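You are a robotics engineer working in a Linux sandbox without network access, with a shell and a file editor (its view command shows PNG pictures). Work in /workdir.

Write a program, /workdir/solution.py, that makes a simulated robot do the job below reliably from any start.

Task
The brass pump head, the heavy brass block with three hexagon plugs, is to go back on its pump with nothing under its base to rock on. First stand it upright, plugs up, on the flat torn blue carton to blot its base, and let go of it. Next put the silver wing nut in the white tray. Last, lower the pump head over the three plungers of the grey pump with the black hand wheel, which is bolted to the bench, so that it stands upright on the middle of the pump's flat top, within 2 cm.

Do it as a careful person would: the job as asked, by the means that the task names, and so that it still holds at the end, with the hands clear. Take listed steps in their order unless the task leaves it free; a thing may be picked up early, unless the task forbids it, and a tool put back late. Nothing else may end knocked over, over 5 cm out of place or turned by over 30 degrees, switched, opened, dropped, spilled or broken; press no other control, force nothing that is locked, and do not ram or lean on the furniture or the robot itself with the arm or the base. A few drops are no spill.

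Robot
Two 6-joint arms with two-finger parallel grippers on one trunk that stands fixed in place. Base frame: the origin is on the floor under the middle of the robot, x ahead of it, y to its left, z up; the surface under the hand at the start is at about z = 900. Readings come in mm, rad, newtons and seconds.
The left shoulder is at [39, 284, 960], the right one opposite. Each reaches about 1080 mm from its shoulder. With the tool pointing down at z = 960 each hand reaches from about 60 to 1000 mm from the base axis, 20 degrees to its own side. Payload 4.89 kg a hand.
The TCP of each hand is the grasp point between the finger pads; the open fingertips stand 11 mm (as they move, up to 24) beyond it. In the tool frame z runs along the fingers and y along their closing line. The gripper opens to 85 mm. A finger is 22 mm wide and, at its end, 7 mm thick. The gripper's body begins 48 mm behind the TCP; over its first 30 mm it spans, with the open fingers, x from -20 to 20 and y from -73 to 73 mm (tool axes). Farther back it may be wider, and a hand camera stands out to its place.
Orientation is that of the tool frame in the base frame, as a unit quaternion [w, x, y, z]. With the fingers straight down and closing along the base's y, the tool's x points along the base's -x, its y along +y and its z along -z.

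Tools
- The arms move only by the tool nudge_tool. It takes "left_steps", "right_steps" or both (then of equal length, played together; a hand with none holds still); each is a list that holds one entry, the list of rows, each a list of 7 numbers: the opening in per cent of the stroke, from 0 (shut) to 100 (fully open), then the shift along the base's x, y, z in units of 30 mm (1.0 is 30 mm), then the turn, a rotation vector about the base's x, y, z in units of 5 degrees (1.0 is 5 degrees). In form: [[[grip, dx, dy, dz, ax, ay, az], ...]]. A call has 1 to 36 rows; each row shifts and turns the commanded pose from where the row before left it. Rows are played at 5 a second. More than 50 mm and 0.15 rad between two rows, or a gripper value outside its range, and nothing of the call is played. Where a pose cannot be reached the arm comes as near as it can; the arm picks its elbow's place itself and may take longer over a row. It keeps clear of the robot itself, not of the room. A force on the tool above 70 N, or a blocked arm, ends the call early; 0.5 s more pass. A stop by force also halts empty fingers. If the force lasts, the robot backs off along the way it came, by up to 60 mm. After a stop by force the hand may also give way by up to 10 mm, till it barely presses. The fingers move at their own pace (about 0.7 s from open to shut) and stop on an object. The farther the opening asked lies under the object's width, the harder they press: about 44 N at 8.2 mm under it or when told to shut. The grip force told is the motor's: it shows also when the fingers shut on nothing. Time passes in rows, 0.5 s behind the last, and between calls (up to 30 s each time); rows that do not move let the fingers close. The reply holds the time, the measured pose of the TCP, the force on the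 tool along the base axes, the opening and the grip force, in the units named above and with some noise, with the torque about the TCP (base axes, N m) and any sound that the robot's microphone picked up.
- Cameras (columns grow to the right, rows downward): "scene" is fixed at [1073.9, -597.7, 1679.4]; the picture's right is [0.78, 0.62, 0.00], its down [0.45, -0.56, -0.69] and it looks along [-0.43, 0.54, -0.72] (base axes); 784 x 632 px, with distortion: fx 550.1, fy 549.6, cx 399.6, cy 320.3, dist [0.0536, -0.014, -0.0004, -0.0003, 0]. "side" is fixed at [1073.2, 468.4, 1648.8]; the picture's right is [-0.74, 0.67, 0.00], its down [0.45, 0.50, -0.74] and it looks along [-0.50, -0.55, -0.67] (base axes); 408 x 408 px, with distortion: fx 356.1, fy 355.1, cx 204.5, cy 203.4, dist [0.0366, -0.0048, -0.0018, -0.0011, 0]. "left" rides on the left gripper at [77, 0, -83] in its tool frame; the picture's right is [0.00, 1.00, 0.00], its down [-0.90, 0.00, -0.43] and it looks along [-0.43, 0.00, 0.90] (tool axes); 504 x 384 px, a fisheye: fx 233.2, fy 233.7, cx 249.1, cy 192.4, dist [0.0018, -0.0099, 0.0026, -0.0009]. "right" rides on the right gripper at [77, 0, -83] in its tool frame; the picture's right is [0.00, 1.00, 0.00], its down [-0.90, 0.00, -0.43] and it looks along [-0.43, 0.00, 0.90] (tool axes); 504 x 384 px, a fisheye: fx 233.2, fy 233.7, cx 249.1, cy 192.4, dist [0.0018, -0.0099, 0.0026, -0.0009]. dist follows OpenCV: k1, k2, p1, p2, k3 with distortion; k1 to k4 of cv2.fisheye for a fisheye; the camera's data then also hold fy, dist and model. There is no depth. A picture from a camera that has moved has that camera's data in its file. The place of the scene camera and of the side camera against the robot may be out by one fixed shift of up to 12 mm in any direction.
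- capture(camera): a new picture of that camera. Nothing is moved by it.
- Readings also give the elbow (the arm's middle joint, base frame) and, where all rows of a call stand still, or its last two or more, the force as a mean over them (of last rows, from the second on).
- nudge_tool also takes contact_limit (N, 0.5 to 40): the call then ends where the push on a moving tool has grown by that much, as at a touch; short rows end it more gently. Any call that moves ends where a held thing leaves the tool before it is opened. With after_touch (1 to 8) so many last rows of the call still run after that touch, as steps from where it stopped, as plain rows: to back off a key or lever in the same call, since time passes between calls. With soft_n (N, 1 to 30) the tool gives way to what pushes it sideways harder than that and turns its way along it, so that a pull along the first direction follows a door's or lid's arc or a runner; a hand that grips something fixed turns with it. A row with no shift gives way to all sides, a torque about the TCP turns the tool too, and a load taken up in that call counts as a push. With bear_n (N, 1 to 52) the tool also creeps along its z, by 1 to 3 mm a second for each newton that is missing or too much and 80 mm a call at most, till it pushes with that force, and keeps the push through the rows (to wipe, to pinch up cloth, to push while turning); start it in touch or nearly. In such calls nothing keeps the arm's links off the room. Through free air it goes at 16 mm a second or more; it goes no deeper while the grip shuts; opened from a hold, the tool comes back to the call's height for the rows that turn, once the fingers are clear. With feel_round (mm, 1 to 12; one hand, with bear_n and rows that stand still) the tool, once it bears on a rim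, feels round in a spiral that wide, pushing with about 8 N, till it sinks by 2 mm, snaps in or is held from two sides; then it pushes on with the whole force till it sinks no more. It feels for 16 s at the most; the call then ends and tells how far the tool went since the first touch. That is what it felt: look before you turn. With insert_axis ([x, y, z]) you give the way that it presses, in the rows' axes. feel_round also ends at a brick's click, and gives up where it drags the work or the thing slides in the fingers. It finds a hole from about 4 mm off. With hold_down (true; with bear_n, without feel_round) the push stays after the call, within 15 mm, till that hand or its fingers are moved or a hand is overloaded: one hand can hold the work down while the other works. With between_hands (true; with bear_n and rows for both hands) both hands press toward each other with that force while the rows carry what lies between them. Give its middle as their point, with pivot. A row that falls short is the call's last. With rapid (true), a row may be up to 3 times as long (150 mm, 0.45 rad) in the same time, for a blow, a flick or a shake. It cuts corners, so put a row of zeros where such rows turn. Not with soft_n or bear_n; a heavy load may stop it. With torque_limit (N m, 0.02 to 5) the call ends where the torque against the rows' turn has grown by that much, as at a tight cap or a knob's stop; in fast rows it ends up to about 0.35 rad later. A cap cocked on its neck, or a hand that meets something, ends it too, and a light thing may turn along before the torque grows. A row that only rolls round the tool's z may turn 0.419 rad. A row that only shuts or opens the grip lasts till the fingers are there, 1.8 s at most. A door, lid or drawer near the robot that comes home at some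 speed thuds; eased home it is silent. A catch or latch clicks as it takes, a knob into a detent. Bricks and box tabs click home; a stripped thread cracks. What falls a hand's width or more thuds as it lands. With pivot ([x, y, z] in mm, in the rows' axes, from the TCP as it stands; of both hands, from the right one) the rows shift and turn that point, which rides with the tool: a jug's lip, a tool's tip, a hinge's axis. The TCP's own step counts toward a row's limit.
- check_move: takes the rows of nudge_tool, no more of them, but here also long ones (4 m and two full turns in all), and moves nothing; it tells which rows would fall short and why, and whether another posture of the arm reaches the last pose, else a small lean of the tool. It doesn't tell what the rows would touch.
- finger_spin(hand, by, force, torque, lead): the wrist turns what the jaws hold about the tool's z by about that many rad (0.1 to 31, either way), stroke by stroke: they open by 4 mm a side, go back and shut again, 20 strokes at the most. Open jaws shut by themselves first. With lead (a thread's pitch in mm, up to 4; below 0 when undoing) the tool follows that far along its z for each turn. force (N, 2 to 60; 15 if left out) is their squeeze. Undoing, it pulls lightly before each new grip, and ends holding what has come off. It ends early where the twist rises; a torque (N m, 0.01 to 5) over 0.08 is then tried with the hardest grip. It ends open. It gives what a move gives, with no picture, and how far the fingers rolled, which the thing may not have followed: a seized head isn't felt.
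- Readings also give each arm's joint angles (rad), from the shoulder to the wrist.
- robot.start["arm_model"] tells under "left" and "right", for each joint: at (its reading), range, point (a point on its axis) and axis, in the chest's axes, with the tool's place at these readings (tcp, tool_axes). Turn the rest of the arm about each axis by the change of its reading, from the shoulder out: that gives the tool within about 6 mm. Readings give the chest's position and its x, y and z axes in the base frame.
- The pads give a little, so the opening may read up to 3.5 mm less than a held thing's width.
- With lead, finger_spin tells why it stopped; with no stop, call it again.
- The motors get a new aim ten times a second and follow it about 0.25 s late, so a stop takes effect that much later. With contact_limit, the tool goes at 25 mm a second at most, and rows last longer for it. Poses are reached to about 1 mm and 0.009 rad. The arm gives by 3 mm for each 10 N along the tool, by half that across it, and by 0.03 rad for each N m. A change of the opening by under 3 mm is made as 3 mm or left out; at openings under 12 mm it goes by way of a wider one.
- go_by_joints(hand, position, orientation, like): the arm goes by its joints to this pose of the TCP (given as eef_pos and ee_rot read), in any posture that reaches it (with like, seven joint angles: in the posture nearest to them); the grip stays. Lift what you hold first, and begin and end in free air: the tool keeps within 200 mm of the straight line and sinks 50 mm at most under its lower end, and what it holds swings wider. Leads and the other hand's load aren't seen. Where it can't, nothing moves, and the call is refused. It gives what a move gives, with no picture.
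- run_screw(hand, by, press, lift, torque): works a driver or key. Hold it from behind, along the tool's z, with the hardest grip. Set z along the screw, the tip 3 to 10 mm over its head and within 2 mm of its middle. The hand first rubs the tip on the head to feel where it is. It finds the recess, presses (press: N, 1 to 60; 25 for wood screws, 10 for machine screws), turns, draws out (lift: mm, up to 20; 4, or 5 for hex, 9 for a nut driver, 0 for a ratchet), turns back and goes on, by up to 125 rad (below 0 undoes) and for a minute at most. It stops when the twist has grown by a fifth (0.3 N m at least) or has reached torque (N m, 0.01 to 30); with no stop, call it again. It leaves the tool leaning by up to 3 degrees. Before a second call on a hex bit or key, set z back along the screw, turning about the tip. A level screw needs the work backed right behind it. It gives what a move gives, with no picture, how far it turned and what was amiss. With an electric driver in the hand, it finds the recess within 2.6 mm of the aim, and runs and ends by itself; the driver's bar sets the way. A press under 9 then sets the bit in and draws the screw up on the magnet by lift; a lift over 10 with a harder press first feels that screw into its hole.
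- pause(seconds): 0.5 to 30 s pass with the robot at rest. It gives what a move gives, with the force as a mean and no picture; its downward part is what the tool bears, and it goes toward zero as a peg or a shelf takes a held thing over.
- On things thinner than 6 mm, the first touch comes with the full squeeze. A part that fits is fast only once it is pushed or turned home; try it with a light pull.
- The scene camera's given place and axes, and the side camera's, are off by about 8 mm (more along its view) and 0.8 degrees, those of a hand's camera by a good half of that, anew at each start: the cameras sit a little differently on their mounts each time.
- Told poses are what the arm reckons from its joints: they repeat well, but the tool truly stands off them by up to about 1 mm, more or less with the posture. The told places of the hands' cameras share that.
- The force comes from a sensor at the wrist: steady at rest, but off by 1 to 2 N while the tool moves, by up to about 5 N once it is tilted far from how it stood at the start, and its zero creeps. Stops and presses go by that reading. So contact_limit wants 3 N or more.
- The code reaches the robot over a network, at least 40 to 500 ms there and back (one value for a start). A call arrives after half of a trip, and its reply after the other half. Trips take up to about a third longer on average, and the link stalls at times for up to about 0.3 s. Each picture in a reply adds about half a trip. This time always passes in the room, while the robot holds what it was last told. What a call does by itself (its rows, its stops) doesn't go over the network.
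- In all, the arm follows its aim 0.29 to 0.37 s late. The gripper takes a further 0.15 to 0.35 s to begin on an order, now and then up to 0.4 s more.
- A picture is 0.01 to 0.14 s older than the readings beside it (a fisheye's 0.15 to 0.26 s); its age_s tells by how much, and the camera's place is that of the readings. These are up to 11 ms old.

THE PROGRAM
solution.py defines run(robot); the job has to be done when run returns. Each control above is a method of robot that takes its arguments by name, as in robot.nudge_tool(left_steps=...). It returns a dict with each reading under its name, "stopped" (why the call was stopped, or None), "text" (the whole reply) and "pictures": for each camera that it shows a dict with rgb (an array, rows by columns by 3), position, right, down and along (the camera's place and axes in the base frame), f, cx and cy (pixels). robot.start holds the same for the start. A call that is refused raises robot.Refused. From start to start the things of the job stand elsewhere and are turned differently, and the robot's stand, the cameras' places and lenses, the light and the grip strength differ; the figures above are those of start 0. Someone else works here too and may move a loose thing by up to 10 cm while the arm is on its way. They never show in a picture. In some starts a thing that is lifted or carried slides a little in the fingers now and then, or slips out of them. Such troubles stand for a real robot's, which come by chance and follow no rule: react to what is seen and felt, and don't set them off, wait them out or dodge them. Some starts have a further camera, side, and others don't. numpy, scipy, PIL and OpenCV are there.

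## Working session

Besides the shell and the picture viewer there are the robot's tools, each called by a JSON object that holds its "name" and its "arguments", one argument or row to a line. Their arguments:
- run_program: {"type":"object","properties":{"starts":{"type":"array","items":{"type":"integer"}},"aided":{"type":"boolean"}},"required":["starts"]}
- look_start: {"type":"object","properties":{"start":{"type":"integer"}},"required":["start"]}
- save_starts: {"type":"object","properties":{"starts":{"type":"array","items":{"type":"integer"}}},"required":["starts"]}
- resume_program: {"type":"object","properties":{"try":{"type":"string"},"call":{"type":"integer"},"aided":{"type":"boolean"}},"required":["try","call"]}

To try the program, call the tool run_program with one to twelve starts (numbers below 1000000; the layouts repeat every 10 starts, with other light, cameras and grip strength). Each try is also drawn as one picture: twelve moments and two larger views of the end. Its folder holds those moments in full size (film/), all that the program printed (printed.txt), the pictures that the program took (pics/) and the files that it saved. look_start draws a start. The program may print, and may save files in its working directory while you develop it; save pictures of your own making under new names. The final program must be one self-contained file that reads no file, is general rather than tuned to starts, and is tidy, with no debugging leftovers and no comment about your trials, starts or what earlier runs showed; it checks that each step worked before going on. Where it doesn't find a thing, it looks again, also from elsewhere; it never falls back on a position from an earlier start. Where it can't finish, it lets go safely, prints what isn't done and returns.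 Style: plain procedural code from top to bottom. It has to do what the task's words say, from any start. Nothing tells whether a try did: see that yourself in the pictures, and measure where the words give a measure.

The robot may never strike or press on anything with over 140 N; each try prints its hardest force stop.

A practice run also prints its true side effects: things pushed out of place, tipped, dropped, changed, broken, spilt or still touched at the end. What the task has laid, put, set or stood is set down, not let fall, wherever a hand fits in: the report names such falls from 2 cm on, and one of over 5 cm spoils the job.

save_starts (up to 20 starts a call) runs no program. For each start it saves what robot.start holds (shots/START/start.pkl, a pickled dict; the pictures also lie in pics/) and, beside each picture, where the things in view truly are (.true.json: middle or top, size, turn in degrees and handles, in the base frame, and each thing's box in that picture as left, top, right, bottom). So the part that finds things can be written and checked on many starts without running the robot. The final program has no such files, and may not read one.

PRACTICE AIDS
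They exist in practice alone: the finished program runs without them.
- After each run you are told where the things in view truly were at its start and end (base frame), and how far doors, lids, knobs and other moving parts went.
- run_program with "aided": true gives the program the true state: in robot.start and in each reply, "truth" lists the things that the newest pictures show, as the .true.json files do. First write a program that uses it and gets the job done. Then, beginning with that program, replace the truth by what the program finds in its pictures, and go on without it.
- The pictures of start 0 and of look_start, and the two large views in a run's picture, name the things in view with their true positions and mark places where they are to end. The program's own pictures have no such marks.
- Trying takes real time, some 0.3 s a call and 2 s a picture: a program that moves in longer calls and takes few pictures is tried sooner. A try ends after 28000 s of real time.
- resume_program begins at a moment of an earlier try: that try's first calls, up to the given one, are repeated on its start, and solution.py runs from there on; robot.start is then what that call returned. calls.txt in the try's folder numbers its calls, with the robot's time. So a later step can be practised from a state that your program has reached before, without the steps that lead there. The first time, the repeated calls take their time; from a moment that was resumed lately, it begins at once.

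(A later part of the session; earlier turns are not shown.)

View /tmp/v.png

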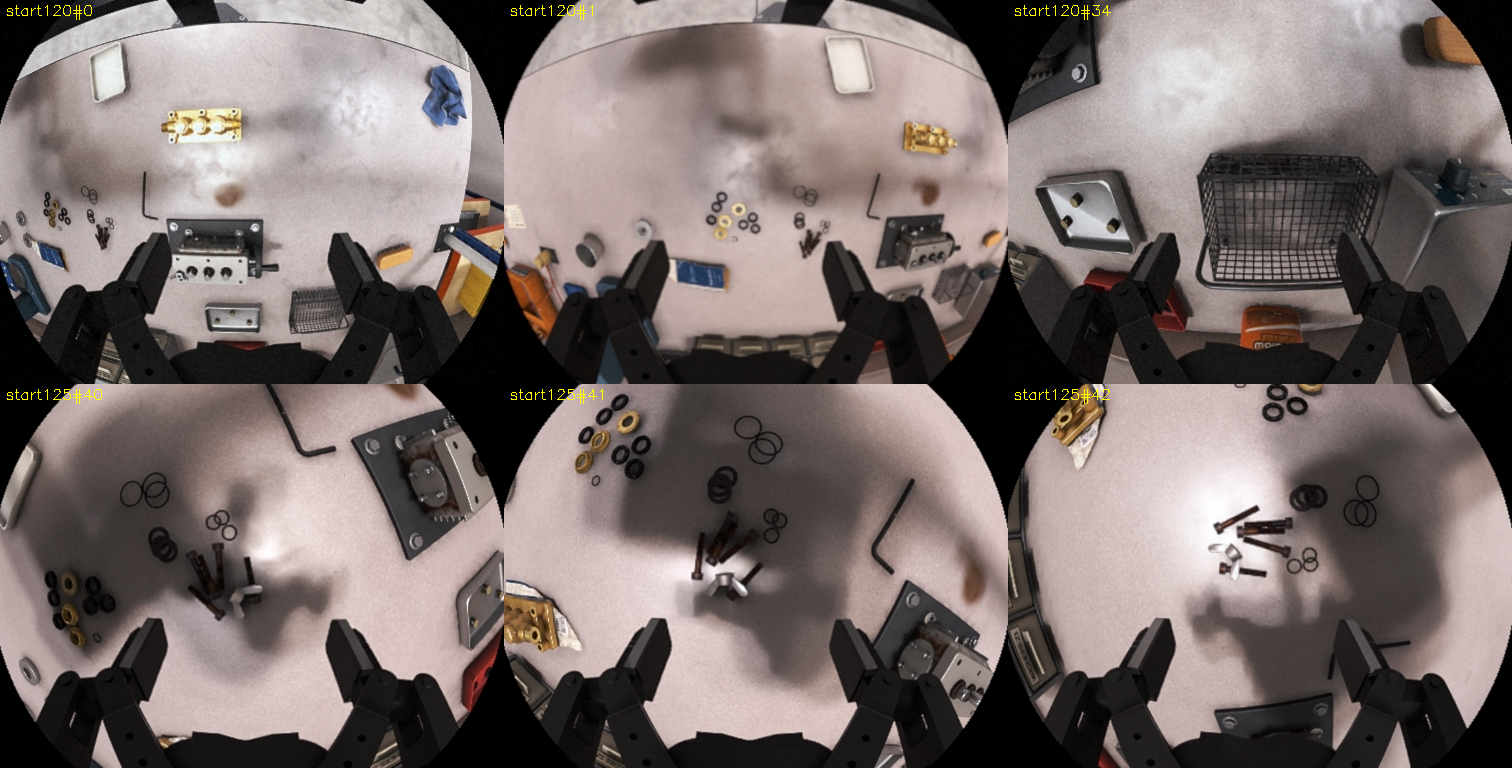

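```bash
cd /workdir && wc -l dev/p*.py && cat dev/p1_geo.py
```

```text
  365 dev/p1_geo.py
  148 dev/p2_find.py
  296 dev/p3_move.py
  357 dev/p4_job.py
 1166 total
"""Blot the brass pump head on the carton, put the wing nut in the tray, seat the head on its pump.

Lengths are in mm and angles in degrees. A pose is a 4 x 4 matrix in the base frame.
"""
import itertools

import cv2
import numpy as np
from scipy import ndimage
from scipy.optimize import least_squares
from scipy.spatial.transform import Rotation

BENCH = 900.0
UP = np.array([0.0, 0.0, 1.0])
SIDE = {'left': 1, 'right': -1}
AREA, AREA_HALF = np.array([650.0, 0.0, BENCH]), 480  # the middle and half side of the square that is searched
STATIONS = [(620, 230, 1220, -10), (680, 340, 1200, 5), (480, 260, 1220, 5)]  # survey poses: x, |y|, z, lean
CAMERA_PLACE, CAMERA_AXIS = np.array([77, 0, -83]), np.array([-0.43, 0, 0.9])  # in the tool's axes

state = {}


# ---------------------------------------------------------------- poses

def turn(axis, degrees):
    pose = np.eye(4)
    pose[:3, :3] = Rotation.from_euler(axis, degrees, degrees=True).as_matrix()
    return pose


def shift(x, y, z):
    pose = np.eye(4)
    pose[:3, 3] = x, y, z
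    return pose


def placed(point, yaw):
    return shift(*point) @ turn('z', yaw)


def raised(pose, height):
    return shift(0, 0, height) @ pose


def apply(pose, points):
    return np.asarray(points, float) @ pose[:3, :3].T + pose[:3, 3]


def nudged(pose, change):
    """The pose moved by change[:3] and turned by the rotation vector change[3:], in its own axes."""
    step = shift(*change[:3])
    step[:3, :3] = cv2.Rodrigues(np.radians(np.asarray(change[3:], float)))[0]
    return pose @ step


def yaw_of(pose):
    return np.degrees(np.arctan2(pose[1, 0], pose[0, 0]))


def tilt_of(pose):
    return np.degrees(np.arccos(np.clip(pose[2, 2], -1, 1)))


def wrapped(degrees):
    return (degrees + 180) % 360 - 180


def apart(a, b):
    """Level distance between two poses."""
    return np.linalg.norm(a[:2, 3] - b[:2, 3])


def unit(vectors):
    return vectors / (np.linalg.norm(vectors, axis=-1, keepdims=True) + 1e-9)


# ---------------------------------------------------------------- shapes of the things

def ring(x, y, z, radius, count=24):
    angles = np.arange(count) * 2 * np.pi / count
    return np.c_[x + radius * np.cos(angles), y + radius * np.sin(angles), np.full(count, float(z))]


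def post(x, y, bottom, top, radius):
    return np.r_[ring(x, y, bottom, radius), ring(x, y, top, radius)]


def pipe(start, end, z, radius):
    return post(z, 0, start, end, radius)[:, ::-1]


def rounded_box(length, width, z, radius):
    corner = ring(0, 0, z, radius, 16)
    signs = [(1, 1), (-1, 1), (-1, -1), (1, -1)]
    return np.concatenate([corner[np.arange(4 * k, 4 * k + 5) % 16]
                           + [sx * (length / 2 - radius), sy * (width / 2 - radius), 0]
                           for k, (sx, sy) in enumerate(signs)])


def edges(loops, spacing):
    """Evenly spread points on closed loops, each with its direction: an n x 6 array."""
    found = []
    for loop in loops:
        loop = np.r_[loop, loop[:1]]
        sides = np.diff(loop, axis=0)
        way = np.r_[0, np.cumsum(np.linalg.norm(sides, axis=1))]
        count = max(8, round(way[-1] / spacing))
        at = (np.arange(count) + 0.5) * way[-1] / count
        side = np.searchsorted(way, at) - 1
        along = unit(sides[side])
        found.append(np.c_[loop[side] + along * (at - way[side])[:, None], along])
    return np.concatenate(found)


# Head and deck share their axes: x along the three plungers, y toward the fifth bolt hole, z up.
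BOLTS = [(-54, -22), (54, -22), (-54, 22), (54, 22), (0, 22)]
PLUNGERS = [(-30, 0), (0, 0), (30, 0)]


HEAD = ([np.r_[rounded_box(131, 56.8, 0, 5), rounded_box(131, 56.8, 8.5, 5)],
         pipe(-54.3, 54.3, 36.4, 10), pipe(-65.2, 65.2, 36.4, 8.6)]
        + [post(x, y, 8, 23.8, 6.6) for x, y in BOLTS]
        + [post(x, y, *size) for x, y in PLUNGERS for size in ((8, 24, 15.8), (20, 48, 12.3), (48, 57, 10))])
HEAD_HOLES = [edges([ring(x, y, 24.5, 3.1)], 0.8) for x, y in BOLTS]
HEAD_PORTS = [edges([ring(36.4, 0, end * 65.2, 4.8)[::-end, ::-1]], 1.2) for end in (-1, 1)]
HEAD_BASE = np.array(list(itertools.product(np.linspace(-66, 66, 7), (-29, 0, 29), [0])))
DECK_HEIGHT = 82.0
DECK_HOLES = [edges([ring(x, y, 0, 3)], 1.0) for x, y in BOLTS]
DECK_RIM = edges([rounded_box(131.6, 59.2, 0, 5)], 4)
DECK_EDGES = np.concatenate([DECK_RIM, *DECK_HOLES])
PLATE = [np.r_[rounded_box(190, 129.5, -DECK_HEIGHT, 3), rounded_box(190, 129.5, 8 - DECK_HEIGHT, 3)]]
PUMP_BOXES = [(-68, 68, 32, 0), (-74, 74, 52, -12), (68, 125, 42, 10)] + [(x - 6, x + 6, 6, 28) for x, _ in PLUNGERS]
SEALS = [post(x, y, 0, 5, 10) for x, y in PLUNGERS]
NUT = [np.r_[ring(0, 0, 0, 7), ring(0, 0, 10, 5.7)]] + [
    np.concatenate([ring(side * x, z, y, radius)[:, [0, 2, 1]]
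                    for x, z, radius in ((6, 6, 3.5), (15.3, 15.3, 3.7)) for y in (-1.5, 1.5)]) for side in (-1, 1)]
NUT_TOP = edges([ring(0, 0, 10, 3.2), ring(0, 0, 10, 5.7)], 1.5)
NUT_FOOT = edges([ring(0, 0, 0, 3.2), ring(0, 0, 0, 7)], 1.5)
NUT_ON_ITS_SIDE = shift(0, 4, 9.3) @ turn('x', 114)
TRAY_RIM = edges([rounded_box(109, 79, 18, 10)], 4)
TRAY_MOUTH = edges([rounded_box(105, 75, 18, 9)], 4)
CARTON_RIM = edges([rounded_box(108, 60, 0, 2)], 4)
HAND_CAMERA = np.array(list(itertools.product((40, 100), (-25, 25), (-110, -72))))


def gripper_solids(width):
    """The fingers and the body, a little too large, in the tool's axes."""
    tip, gap = 24 - 13 * (width / 85) ** 3, width / 2
    sections = [(11.5, gap, gap + 9, tip), (11.5, gap, gap + 16, tip - 38),
                (20, gap + 1, gap + 24, tip - 44), (20, 9, gap / 2 + 55, -62)]
    solids = [np.array([(sx * x, sy * y, z) for x, *ys, z in pair for y in ys for sx in (-1, 1)])
              for pair in zip(sections, sections[1:]) for sy in (-1, 1)]
    return solids + [np.r_[rounded_box(76, 60, -76, 5), rounded_box(44, 60, -58, 5)]]


# ---------------------------------------------------------------- readings and pictures

def call(control, **arguments):
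    state['reading'] = getattr(state['robot'], control)(**arguments)
    return state['reading']


def where(hand):
    pose = shift(*state['reading'][hand + '_eef_pos'])
    pose[:3, :3] = Rotation.from_quat(np.roll(state['reading'][hand + '_ee_rot'], -1)).as_matrix()
    return pose


def opening(hand):
    return state['reading'][hand + '_width']


def camera_pose(view):
    return nudged(view['told'], state['mount'].get(view['name'], np.zeros(6)))


def eye_of(view, pose):
    """The camera's place in a thing's axes."""
    return apply(np.linalg.inv(pose), camera_pose(view)[:3, 3])


def project(view, points, camera=None):
    """Pixels at which points of the base frame show."""
    camera = camera_pose(view) if camera is None else camera
    x, y, z = np.moveaxis((points - camera[:3, 3]) @ camera[:3, :3], -1, 0)
    k = view['dist']
    if view['model'] == 'fisheye':
        radius = np.hypot(x, y) + 1e-9
        angle = np.arctan2(radius, z)
        scale = angle * np.polyval([*k[::-1], 1], angle ** 2) / radius
    else:
        z = np.maximum(z, 1)
        scale = np.polyval([k[1], k[0], 1], np.minimum((x * x + y * y) / z ** 2, 2)) / z
    return np.stack([view['f'] * x * scale + view['cx'], view['fy'] * y * scale + view['cy']], -1)


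def sample(image, pixels):
    pixels = pixels.astype(np.float32)
    return cv2.remap(image, pixels[..., 0], pixels[..., 1], cv2.INTER_LINEAR)


def grid(middle, half, step):
    """Points of a level square; the first index runs along x, the second along y."""
    offsets = np.arange(-half, half + step / 2, step)
    x, y = np.meshgrid(offsets, offsets, indexing='ij')
    return np.stack([x, y, 0 * x], -1) + middle


def capture(name):
    """A new picture with its camera, its log brightness, and its colours as told from the bench's."""
    picture = state['robot'].capture(camera=name)['pictures'][name]
    view = dict(picture, name=name, told=shift(*picture['position']))
    view['told'][:3, :3] = np.array([picture['right'], picture['down'], picture['along']]).T
    view['tones'] = cv2.GaussianBlur(picture['rgb'].astype(np.float32), (0, 0), 0.7)
    log = np.log(view['tones'] + 12)
    view['light'] = log.mean(2)
    rows, columns = np.indices(view['light'].shape)
    view['valid'] = np.float32((np.hypot(columns - view['cx'], rows - view['cy']) < 1.03 * view['f'])
                               | (view['model'] != 'fisheye'))
    if name in SIDE:
        for solid in gripper_solids(opening(name)):
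            corners = project(view, apply(where(name), solid))
            cv2.fillConvexPoly(view['valid'], cv2.convexHull(np.int32(corners)), 0)
    colour = log - view['light'][..., None]
    if name not in state['bench colour']:
        pixels = project(view, grid([600, 0, BENCH], 300, 10))
        seen = sample(view['valid'], pixels) > 0.99
        light = sample(view['light'], pixels)[seen]
        plain = (light > np.percentile(light, 30)) & (light < np.percentile(light, 80))
        state['bench colour'][name] = np.median(sample(colour, pixels)[seen][plain], axis=0)
    colour -= state['bench colour'][name]
    glare = np.minimum((view['tones'][..., 1] - 225) / 40, 0.5)
    view['brass'] = np.clip(np.maximum((colour @ np.float32([-0.2, 1.2, -1]) - 0.1) / 0.3, glare), 0, 1)
    view['blue'] = np.clip((colour @ np.float32([-1, 0, 1]) - 0.2) / 0.4, 0, 1)
    return view


# ---------------------------------------------------------------- fitting shapes to pictures

def outline(view, solids, pose, spacing=2.5):
    """Edge points, in the thing's axes, of the silhouette of convex solids."""
    eye = eye_of(view, pose)
    axes = np.linalg.svd([unit(solids[0].mean(0) - eye)])[2]
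    axes[0] *= np.sign(axes[0] @ -eye)
    axes[2] = np.cross(axes[0], axes[1])

    def flat(points):
        seen = (points - eye) @ axes.T
        return seen[:, 1:] / np.maximum(seen[:, :1], 5)

    spread = flat(np.concatenate(solids))
    low, scale = spread.min(0), 280 / np.ptp(spread, axis=0).max()
    mask, loops = np.zeros((300, 300), np.uint8), []
    for solid in solids:
        corners = np.float32((flat(solid) - low) * scale + 10)
        hull = cv2.convexHull(corners, returnPoints=False).ravel()
        cv2.fillConvexPoly(mask, np.int32(corners[hull] * 16), 1, shift=4)
        loops.append(solid[hull])
    rim = edges(loops, spacing)
    at = flat(rim[:, :3])
    outward = unit(flat(rim[:, :3] + rim[:, 3:]) - at) @ [[0, -1], [1, 0]]
    beside = np.int32((at - low) * scale + 10.5 + 2.5 * outward)
    return rim[mask[beside[:, 1], beside[:, 0]] == 0]


def edge_pixels(view, rim, pose):
    """Where edge points show, and their normals in the picture (outward on a silhouette)."""
    pixels, ahead = project(view, apply(pose, [rim[:, :3], rim[:, :3] + 0.5 * rim[:, 3:]]))
    return pixels, unit(ahead - pixels) @ [[0, -1], [1, 0]]


def snap(view, rim, pose, reach, kind):
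    """Move edge points along their normals to the best edge of a kind: 'brass', 'hole' or 'plain'."""
    pixels, normals = edge_pixels(view, rim, pose)
    steps = np.arange(-reach - 2.5, reach + 2.6, 0.5)
    lines = pixels[:, None] + normals[:, None] * steps[:, None]
    tones = sample(view['tones'], lines)
    rise = (tones[:, 6:-4] - tones[:, 4:-6]) / (tones.mean((1, 2), keepdims=True) + 15)
    strength = np.maximum(-rise.mean(2), 0) if kind == 'hole' else np.abs(rise).mean(2)
    merit = strength * (1 - 0.4 * (steps[5:-5] / reach) ** 2)
    if kind == 'brass':
        brass = sample(view['brass'], lines)
        merit = np.sqrt(merit) * np.clip(brass[:, 1:-9] - brass[:, 10:] + 0.1, 0.01, 1)
    padded = np.pad(strength, ((0, 0), (1, 1)), constant_values=9)
    merit[(strength < padded[:, :-2]) | (strength < padded[:, 2:]) | (strength < 0.025)] = 0
    best, rows = merit.argmax(1), np.arange(len(rim))
    before, peak, after = (padded[rows, best + k] for k in range(3))
    offset = steps[best + 5] + 0.25 * (after - before) / (2 * peak - before - after + 1e-6)
    good = (merit[rows, best] > 0.025) & (sample(view['valid'], lines)[rows, best + 5] > 0.99)
    return np.c_[rim[:, :3], pixels + normals * offset[:, None], normals][good]


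def misfit(view, marks, pose, camera=None):
    """Pixels by which snapped edge points miss their places."""
    return ((project(view, apply(pose, marks[:, :3]), camera) - marks[:, 3:5]) * marks[:, 5:]).sum(1)


def fit(views, features, pose, slack, reaches):
    """Draw a pose onto the edges in the views; slack is how far each of its six values may stray.

    Gives the share of the edge points that then lie on an edge, and the pose.
    """
    change, slack = np.zeros(6), np.array(slack, float)
    for reach in reaches:
        now = nudged(pose, change)
        marks = [(view, snap(view, rim, now, reach, kind))
                 for view in views for rim, kind in features(view, now) if kind != 'hole' or reach < 7]

        def errors(values):
            missed = np.concatenate([misfit(view, found, nudged(pose, values)) for view, found in marks])
            return np.r_[softened(missed, reach / 4), values / slack]

        change = least_squares(errors, change, x_scale=slack, max_nfev=12).x
    now = nudged(pose, change)
    return support(views, features, now), now


def softened(errors, scale):
    return np.sign(errors) * np.sqrt(np.log1p((errors / scale) ** 2))


def support(views, features, pose):
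    hits = seen = 0
    for view in views:
        for rim, kind in features(view, pose):
            hits += np.sum(np.abs(misfit(view, snap(view, rim, pose, 2, kind), pose)) < 1.2)
            seen += np.sum(sample(view['valid'], edge_pixels(view, rim, pose)[0][None]) > 0.99) + 0.1 * len(rim)
    return hits / seen


def edge_field(view, layer, points):
    """Thin edges, as doubled angles, of a picture laid flat on a level grid."""
    pixels = project(view, points)
    flat = sample(view[layer], pixels)
    across, down = cv2.Sobel(flat, cv2.CV_32F, 1, 0), cv2.Sobel(flat, cv2.CV_32F, 0, 1)
    thin = cv2.Canny(np.int16(500 * across), np.int16(500 * down), 50, 50, L2gradient=True) > 0
    slope = (down + 1j * across) * thin * (sample(view['valid'], pixels) > 0.99)
    return ndimage.gaussian_filter(-2.5 * slope ** 2 / (np.abs(slope) ** 2 + 0.06), 0.9)


def match(views, layer, features, poses, middle, half, step, count=3):
    """The best places, as (score, pose), for a shape slid over a level square in the given poses."""
    def shape(view, pose):
        return np.concatenate([rim for rim, _ in features(view, shift(*middle) @ pose)])

    places = grid(middle, half, step)
    size, margin = len(places), int(np.abs(shape(views[0], poses[0])[:, :3]).max() * 1.5 / step) + 6
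    points = grid(middle, half + margin * step, step)
    fields, scores = {}, np.zeros((len(poses), size, size), np.float32)
    for (score, pose), (number, view) in itertools.product(zip(scores, poses), enumerate(views)):
        rim = shape(view, pose)
        at, along = apply(pose, rim[:, :3]), rim[:, 3:] @ pose[:3, :3].T
        sight = at + middle - camera_pose(view)[:3, 3]
        heights = np.round(at[:, 2] / (3 * step)) * 3 * step
        at -= sight * ((at[:, 2] - heights) / sight[:, 2])[:, None]
        along = unit(along - sight * (along[:, 2] / sight[:, 2])[:, None])
        weights = np.complex64((along[:, 0] - 1j * along[:, 1]) ** 2 / len(rim) / len(views))
        cells = np.int32(np.round(at[:, :2] / step)).clip(-margin, margin) + margin
        for (i, j), height, weight in zip(cells, heights, weights):
            if (number, height) not in fields:
                fields[number, height] = edge_field(view, layer, points + height * UP)
            score += (fields[number, height][i:i + size, j:j + size] * weight).real
    best = scores.max(0)
    peaks = sorted(map(tuple, np.argwhere(best == ndimage.maximum_filter(best, 11))), key=lambda cell: -best[cell])
    return [(best[i, j], shift(*places[i, j]) @ poses[scores[:, i, j].argmax()]) for i, j in peaks[:count]]
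```

```bash
cd /workdir && cat dev/p2_find.py
```

```text
# ---------------------------------------------------------------- spotting the things
# A spotter gives (score, pose) for what it sees within a level square about a place.

def best_of(found):
    return max(found, key=lambda item: item[0], default=(0, None))


def yaws(step, span=180):
    return [turn('z', yaw) for yaw in range(0, span, step)]


def fixed(rim, kind='plain'):
    return lambda view, pose: [(rim, kind)]


def pump_features(view, pose):
    return [(DECK_EDGES, 'plain'), (outline(view, SEALS, pose), 'plain'), (outline(view, PLATE, pose, 8), 'plain')]


def nut_features(view, pose):
    return [(outline(view, NUT, pose, 1.5), 'plain'), (NUT_TOP if eye_of(view, pose)[2] > 5 else NUT_FOOT, 'plain')]


def head_features(view, pose):
    eye = eye_of(view, pose)
    holes = [hole for hole in HEAD_HOLES if not behind_towers(hole[:, :3].mean(0), eye)]
    ports = [port for port in HEAD_PORTS if unit(eye - port[0, :3])[0] * np.sign(port[0, 0]) > 0.25]
    return [(outline(view, HEAD, pose), 'brass')] + [(hole, 'hole') for hole in holes + ports]


def behind_towers(point, eye):
    x, y, z = (point + np.arange(2, 60, 2)[:, None] * unit(eye - point)).T
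    return eye[2] < 40 or np.any((np.abs(y) < 14) & (np.abs(x) < np.where(z < 47, 68, 44)) & (z < 58))


def face(view, layer, pose, length, width, count=20):
    """A layer of the picture on a rectangle about a pose."""
    return sample(view[layer], project(view, apply(pose, grid(0, 0.5, 1 / count) * [length, width, 1])))


def fine_detail(flat, size):
    return cv2.GaussianBlur(flat, (0, 0), size) - cv2.GaussianBlur(flat, (0, 0), 3 * size)


def spot_pump(view, place, half):
    shape = fixed(np.r_[DECK_RIM, edges([PLATE[0][20:]], 8)])
    return match([view], 'light', shape, yaws(6), [*place[:2], BENCH + DECK_HEIGHT], half, 3)


def spot_carton(view, place, half):
    found = []
    for score, pose in match([view], 'blue', fixed(CARTON_RIM), yaws(4), [*place[:2], BENCH + 11], half, 2.5):
        seen = face(view, 'valid', pose, 100, 54) * (1 - face(view, 'brass', pose, 100, 54)) > 0.5
        blue = np.sum(face(view, 'blue', pose, 100, 54)[seen] > 0.3) / max(seen.sum(), 0.6 * seen.size)
        found.append((blue * np.sqrt(np.clip(score, 0, 1)), pose))
    return found


def spot_tray(view, place, half):
    """From afar a tray shows its outer rim, from close by its mouth; it has bench all around it."""
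    found, border = [], np.pad(np.zeros((19, 19), bool), 1, constant_values=True)
    for rim, kind in ((TRAY_RIM, 'plain'), (TRAY_MOUTH, 'hole')):
        for _, pose in match([view], 'light', fixed(rim), yaws(4), [*place[:2], BENCH], half, 2.5, count=4):
            score, pose = fit([view], fixed(rim, kind), pose, [5, 5, 1, 0.1, 0.1, 5], (4, 2))
            light, seen = (face(view, layer, raised(pose, 18), 135, 105)[border] for layer in ('light', 'valid'))
            black = (light < np.percentile(light, 70) - 1.3) & (seen > 0.99)
            found.append((score - np.mean(black) - 0.3 * np.mean(seen < 0.99), pose))
    return found


def contents(view, tray, size):
    """How strongly details of about this size show on a tray's floor."""
    light, seen = (face(view, layer, raised(tray, 7), 84, 54, 80) for layer in ('light', 'valid'))
    seen = ndimage.minimum_filter(seen, 9) > 0.99
    return np.sqrt(cv2.GaussianBlur(fine_detail(light, size) ** 2 * seen, (0, 0), 5).max())


def spot_empty_tray(view, place, half):
    return [(score - 5 * max(contents(view, pose, 1.5) - 0.055, 0), pose)
            for score, pose in spot_tray(view, place, half)]


def spot_head(view, place, half):
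    found = []
    for level, least in itertools.product((BENCH + 5, BENCH + DECK_HEIGHT + 5), (0.35, 0.6)):
        points = grid([*place[:2], level + 15], half + 70, 2)
        brass = sample(view['brass'] * view['valid'], project(view, points))
        labels, count = ndimage.label(cv2.GaussianBlur(brass, (0, 0), 3) > least)
        for patch in (points[labels == label] for label in range(1, count + 1)):
            centre, size, angle = cv2.minAreaRect(np.float32(patch[:, :2]))
            pose = placed([*centre, level], angle + 90 * (size[0] < size[1]))
            if 1000 < len(patch) < 5000 and (level < BENCH + 50 or apart(pose, state['pump']) < 70):
                _, pose = fit([view], head_features, pose, [20, 20, 8, 3, 3, 10], (14, 8))
                found.append(fit([view], head_features, pose, [5, 5, 5, 5, 5, 5], (8, 6, 4, 2)))
    return found


def by_fifth_hole(views, pose, hole):
    """The pose, turned end for end if the fifth bolt hole shows better that way."""
    return max((pose, pose @ turn('z', 180)), key=lambda way: support(views, fixed(hole), way))


def track_head(view, guess):
    """The head near a guess that may be out by a slide in the fingers."""
    found = []
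    for z, (x, pitch) in itertools.product((0, -12), ((0, 0), (7, 0), (-7, 0), (0, 8), (0, -8))):
        start = nudged(guess, [x, 0, z, 0, pitch, 0])
        found.append(fit([view], head_features, start, [6, 4, 8, 4, 5, 5], (16, 10, 6, 4, 3, 2)))
        if found[-1][0] > 0.7:
            break
    return best_of(found)


def spot_nut(views, place, half):
    found = []
    for poses in (yaws(12), [yaw @ NUT_ON_ITS_SIDE for yaw in yaws(15, 360)]):
        for _, pose in match(views, 'light', nut_features, poses, place, half, 1, count=4):
            found.append(fit(views, nut_features, pose, [2, 2, 1.5, 2, 2, 4], (3, 2)))
    return found


def sight_pump(view, rough):
    """The pump in a close view, even if that camera is well off its told place."""
    poses = [placed(height * UP, yaw_of(rough) + yaw) for height in range(-16, 17, 8) for yaw in (-4, 0, 4)]
    _, pose = match([view], 'light', pump_features, poses, rough[:3, 3], 36, 1.5)[0]
    return fit([view], pump_features, pose, [5, 5, 6, 1, 1, 2], (5, 3, 2))


def calibrate(sightings):
    """Fit the hand cameras' mounts and the pump's pose to (view, pose) sightings of it."""
    rough = placed([*sightings[0][1][:2, 3], BENCH + DECK_HEIGHT], yaw_of(sightings[0][1]))
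    marks = [np.concatenate([snap(view, rim, pose, 2, kind) for rim, kind in pump_features(view, pose)])
             for view, pose in sightings]
    slack = np.r_[[3, 3, 6, 0.35, 0.35, 0.35] * 2, 20, 20, 1, 5, [0.7] * 3 * len(sightings)]

    def errors(values):
        mounts = dict(zip(SIDE, values[:12].reshape(2, 6)))
        missed = [misfit(view, found, nudged(rough, [*values[12:15] + stray, 0, 0, values[15]]),
                         nudged(view['told'], mounts[view['name']]))
                  for (view, _), found, stray in zip(sightings, marks, values[16:].reshape(-1, 3))]
        return np.r_[0.5 * softened(np.concatenate(missed), 0.7), values / slack]

    values = least_squares(errors, 0 * slack, x_scale=slack).x
    state['mount'] = dict(zip(SIDE, values[:12].reshape(2, 6)))
    pump = nudged(rough, [*values[12:15], 0, 0, values[15]])
    return by_fifth_hole([view for view, _ in sightings], pump, DECK_HOLES[4])
```

```bash
cd /workdir && cat dev/p3_move.py
```

```text
# ---------------------------------------------------------------- moving the arms

def tool(point, heading, lean):
    """A tool pose with the fingers down, leaning forward along the heading; the camera trails."""
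    return placed(point, heading) @ turn('y', 180 - lean)


def arm_base(hand):
    return np.array([60, 420 * SIDE[hand], 960])


def azimuth(hand, point):
    x, y = point[:2] - arm_base(hand)[:2]
    return np.degrees(np.arctan2(y, x))


def twist(hand, pose):
    """How far the tool is turned from heading straight away from its arm's base."""
    return wrapped(np.degrees(np.arctan2(-pose[0, 1], pose[1, 1])) - azimuth(hand, pose[:3, 3]))


def reachable(hand, pose):
    wrist = pose[:3, 3] - 242 * pose[:3, 2] - arm_base(hand)
    swing = np.arctan2(wrist[1], wrist[0]) + SIDE[hand] * np.arcsin(min(134 / np.hypot(*wrist[:2]), 1))
    axis = np.array([-np.sin(swing), np.cos(swing), 0])
    span = np.linalg.norm(wrist - 100 * unit(np.cross(pose[:3, 2], axis)) + 134 * SIDE[hand] * axis)
    return span < 808 and abs(twist(hand, pose)) < 145


def hand_points(width):
    """Points on the outside of a hand and its camera, in the tool's axes."""
    solids = gripper_solids(width)
    return np.concatenate(solids + [solids[0] * [0, 1, 1], solids[1] * [0, 1, 1], HAND_CAMERA])


def gaps(points, head=None):
    """For the pump's parts, and the head if given: how far points are beside each and under its top."""
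    boxes = [(state['pump'], *box) for box in PUMP_BOXES if 'pump' in state]
    for pose, first, last, half, top in boxes + ([] if head is None else [(head, -66, 66, 29, 57)]):
        x, y, z = apply(np.linalg.inv(pose), points).T
        yield np.hypot(x - np.clip(x, first, last), y - np.clip(y, -half, half)), top - z


def touches(points, margin, head=None):
    return any(np.any((beside < margin) & (under > 0)) for beside, under in gaps(points, head))


def passable(hand, pose, body, height, margin):
    """The pose, raised till the body's points clear the bench and what stands on it, and drawn into reach."""
    for _ in range(40):
        points = apply(pose, body)
        rises = [under + margin - 2.5 * np.maximum(beside - margin - 2, 0)
                 for beside, under in gaps(points, state.get('head'))]
        clear = raised(pose, max(0, np.max([BENCH + height - points[:, 2], *rises])))
        if reachable(hand, clear):
            break
        pose = shift(*6 * unit((arm_base(hand) - pose[:3, 3]) * [1, 1, 0])) @ pose
    return clear


def sweep(hand, start, end, via=None):
    """Closely spaced tool poses from start to end, turning the way that the wrist allows."""
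    corners = np.array([start[:3, 3], *([] if via is None else [via]), end[:3, 3]])
    way = np.r_[0, np.cumsum(np.linalg.norm(np.diff(corners, axis=0), axis=1) + 1e-6)]
    first, last = (azimuth(hand, pose[:3, 3]) + twist(hand, pose) for pose in (start, end))
    rest = turn('z', -first) @ start
    tilt = turn_between(rest, turn('z', -last) @ end)
    poses = []
    for share in np.linspace(0, 1, 2 + int(max(way[-1] / 24, abs(last - first) / 7))):
        pose = turn('z', first + share * (last - first)) @ nudged(np.eye(4), [0, 0, 0, *share * tilt]) @ rest
        pose[:3, 3] = [np.interp(share * way[-1], way, values) for values in corners.T]
        poses.append(pose)
    return poses


def turn_between(start, end):
    return Rotation.from_matrix(end[:3, :3] @ start[:3, :3].T).as_rotvec(degrees=True)


def follow(hand, poses, step=28, **limits):
    """Go through tool poses in rows of at most step mm; true if nothing stopped the hand."""
    rows, now = [], where(hand)
    for pose in poses:
        change = np.r_[pose[:3, 3] - now[:3, 3], turn_between(now, pose)]
        count = int(max(np.linalg.norm(change[:3]) / step, np.linalg.norm(change[3:]) / 8)) + 1
        rows += [[state['grip'][hand], *(change / count / [30, 30, 30, 5, 5, 5]).tolist()]] * count
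        now = pose
    rows.append([state['grip'][hand]] + [0] * 6)
    for first in range(0, len(rows), 36):
        if call('nudge_tool', **{hand + '_steps': [rows[first:first + 36]]}, **limits)['stopped']:
            return False
    return True


def settled_opening(hand):
    """The opening, once the fingers have had time to follow a thing that slipped."""
    if state['reading']['stopped']:
        call('pause', seconds=0.8)
    return opening(hand)


def set_fingers(hand, width):
    state['grip'][hand] = min(width / 0.85, 100)
    call('nudge_tool', **{hand + '_steps': [[[state['grip'][hand]] + [0] * 6] * 4]})


def travel(hand, goal, width=85):
    """Take an empty hand over everything to the goal, or as near to it as is clear."""
    state['grip'][hand] = min(width / 0.85, 100)
    body = np.r_[hand_points(85), hand_points(0)]
    path = [passable(hand, pose, body, 75, 20) for pose in sweep(hand, where(hand), goal)]
    if not follow(hand, path, 40):
        raise RuntimeError(f"the {hand} hand was stopped on its way: {state['reading']['stopped']}")


def park(hand):
    goal = tool([380, 560 * SIDE[hand], 1200], 0, 0)
    if apart(where(hand), goal) > 20:
        travel(hand, goal)


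def use(hand):
    """Get the other hand out of this one's way."""
    park('left' if hand == 'right' else 'right')


def cells_of(points):
    return tuple(np.int32((points[:, :2] - AREA[:2] + AREA_HALF) / 4).clip(0, AREA_HALF // 2).T)


def detour(start, end, radius):
    """The corner of the two-legged way that takes a load of this radius over the least clutter."""
    risk = 1 + 15 * ndimage.uniform_filter(state['clutter'], radius // 2)

    def cost(via):
        points = np.r_[np.linspace(start, via, 20), np.linspace(via, end, 20)]
        return risk[cells_of(points[1:])] @ np.linalg.norm(np.diff(points, axis=0), axis=1)

    low, high = np.minimum(start, end) - [120, 40], np.maximum(start, end) + [0, 40]
    return min([(start + end) / 2, *itertools.product(*map(np.arange, low, high, (25, 25)))], key=cost)


def route(hand, goal, load, height, margin):
    """Tool poses that carry a load (points in the tool's axes) low over the bench to above the goal."""
    start, body = where(hand), np.r_[load, hand_points(opening(hand))]
    via = detour(start[:2, 3], goal[:2, 3], int(np.ptp(load, axis=0).max() / 4 + 25))
    ends = [raised(pose, BENCH - pose[2, 3]) for pose in (start, goal)]
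    return [passable(hand, pose, body, height, margin) for pose in sweep(hand, *ends, [*via, BENCH])]


# ---------------------------------------------------------------- looking

def viewpoint(hand, point, distance, swing):
    """A tool pose from which the hand's camera looks at a point, as steeply as the arm allows."""
    for lean in range(-15, 50, 5):
        pose = tool([0, 0, 0], azimuth(hand, point) + swing, lean)
        pose[:3, 3] = point - apply(pose, CAMERA_PLACE + distance * CAMERA_AXIS)
        if reachable(hand, pose):
            break
    return pose


def look_at(hand, point, distance, swing=0):
    use(hand)
    travel(hand, viewpoint(hand, np.asarray(point, float), distance, swing))
    state['view'] = capture(hand)
    return state['view']


def nearer_hand(point):
    return min(SIDE, key=lambda hand: np.linalg.norm(point[:2] - arm_base(hand)[:2]))


def survey(station):
    """Pictures of the whole working area from both hands and from the fixed cameras."""
    x, y, z, lean = STATIONS[station]
    for hand in sorted(SIDE, key=lambda hand: where(hand)[1, 3] * SIDE[hand]):
        travel(hand, tool([x, y * SIDE[hand], z], 0, lean))
    fixed_cameras = [name for name in state['robot'].start['pictures'] if name not in SIDE]
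    state['survey'] = [capture(name) for name in [*SIDE, *fixed_cameras]]
    return state['survey']


def likely_places(spotter):
    """Places at which several wide pictures show a thing, best first; surveys anew when they run out."""
    for station in (None, *range(len(STATIONS))):
        found = [[item for item in spotter(view, AREA, AREA_HALF) if item[0] > 0.4]
                 for view in (state['survey'] if station is None else survey(station))]
        ranked = [([best_of([item for item in items if apart(item[1], pose) < 45])[0] for items in found], pose)
                  for items in found for _, pose in sorted(items, key=lambda item: -item[0])]
        tried = []
        for scores, pose in sorted(ranked, key=lambda item: -np.sum(np.square(item[0]))):
            fresh = all(apart(pose, other) > 60 for other in tried)
            if fresh and len(tried) < 2 and (np.count_nonzero(scores) > 1 or max(scores) > 0.7):
                tried.append(pose)
                yield pose


def find(name, last=None):
    """A loose thing's pose from a close look: where it last was, else where wide pictures show it."""
    spotter, least = SPOTTERS[name]
    for guess in itertools.chain([] if last is None else [last], likely_places(spotter)):
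        for swing in (0, 40, -40):
            place = guess[:3, 3]
            score, pose = best_of(spotter(look_at(nearer_hand(place), place, 230, swing), place, 130))
            if score > least and (apart(pose, guess) < 60 or swing):
                return pose
            if score > least / 2:
                guess = pose
            elif swing:
                break
    raise RuntimeError(f'the {name} was not found')


def find_pump():
    """The pump's pose from close looks with both hands, which also calibrate their cameras."""
    for rough in likely_places(spot_pump):
        sightings = []
        for hand in sorted(SIDE, key=lambda hand: hand != nearer_hand(rough[:3, 3])):
            wide = hand == nearer_hand(rough[:3, 3])
            for swing in (0, -85, 85) if wide else (0, -30, 30):
                view = look_at(hand, rough[:3, 3], 175, swing)
                score, pose = sight_pump(view, rough)
                if score > 0.45:
                    sightings.append((view, pose))
                    rough = placed([*pose[:2, 3], rough[2, 3]], yaw_of(pose))
            if len(sightings) < 2:
                break
        if len(sightings) > 3 and len({view['name'] for view, _ in sightings}) == 2:
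            return calibrate(sightings)
    raise RuntimeError('the pump was not found')


def clutter_map(views):
    """For each 4 mm square of the working area: 0 where it is bare, 1 at small things, 2 at the pump."""
    points = grid(AREA + 4 * UP, AREA_HALF, 4)
    busy = np.max([np.abs(edge_field(view, 'light', points)) for view in views], axis=0) > 0.7
    pump = np.min([beside for beside, _ in gaps(points.reshape(-1, 3))], axis=0).reshape(busy.shape) < 15
    return np.float32(np.maximum(busy, 2 * pump))


def newcomers():
    """Places on the bench where something small has turned up since the first survey, best first."""
    points, found = grid(AREA + 8 * UP, AREA_HALF, 2), []
    for views in zip(state['first survey'], survey(0)):
        old, new = (fine_detail(sample(view['light'], project(view, points)), 1.2) for view in views)
        seen = sample(views[1]['valid'], project(views[1], points)) > 0.99
        gain = cv2.GaussianBlur(((new - old) ** 2 - old ** 2) * seen, (0, 0), 5)
        peaks = (gain == ndimage.maximum_filter(gain, 25)) & (gain > 3e-4)
        found += zip(np.minimum(gain[peaks], 0.004) ** 0.5 * (1 + (views[0]['name'] in SIDE)), points[peaks])
    places = []
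    for _, place in sorted(found, key=lambda item: -item[0] - sum(
            gain for gain, other in found if np.linalg.norm(other - item[1]) < 35)):
        x, y, _ = np.abs(apply(np.linalg.inv(state['head']), place))
        if (x > 95 or y > 65) and all(np.linalg.norm(place - other) > 35 for other in places):
            places.append(place)
    return places


def level_at(place):
    """The height of what a small thing would lie on at a place."""
    for name, length, width, height in (('pump', 70, 34, DECK_HEIGHT), ('tray', 52, 37, 4), ('carton', 62, 38, 12)):
        if name in state and np.all(np.abs(apply(np.linalg.inv(state[name]), place)[:2]) < [length, width]):
            return BENCH + height
    return BENCH


def look_for_nut(place, half):
    """The nut's pose, or None, from three close looks at a place."""
    place = np.array([*place[:2], level_at(place)])
    views = [look_at(nearer_hand(place), place, 170, swing) for swing in (-55, 0, 55)]
    score, pose = best_of(spot_nut(views, place, half))
    return pose if score > 0.56 else None


def find_nut(last):
    """The nut's pose: on the pump, else where the bench has changed, else around its last place."""
    def places():
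        if apart(last, state['pump']) < 90:
            yield state['pump'][:3, 3], 66
        for place in newcomers()[:4]:
            yield place, 28
        for x, y in itertools.product((0, -110, 110), repeat=2):
            yield last[:3, 3] + [x, y, 0], 65

    for place, half in places():
        nut = look_for_nut(place, half)
        if nut is not None:
            return nut
    raise RuntimeError('the wing nut was not found')


SPOTTERS = {'pump head': (spot_head, 0.62), 'carton': (spot_carton, 0.5),
            'empty tray': (spot_empty_tray, 0.62), 'tray': (spot_tray, 0.65)}
```

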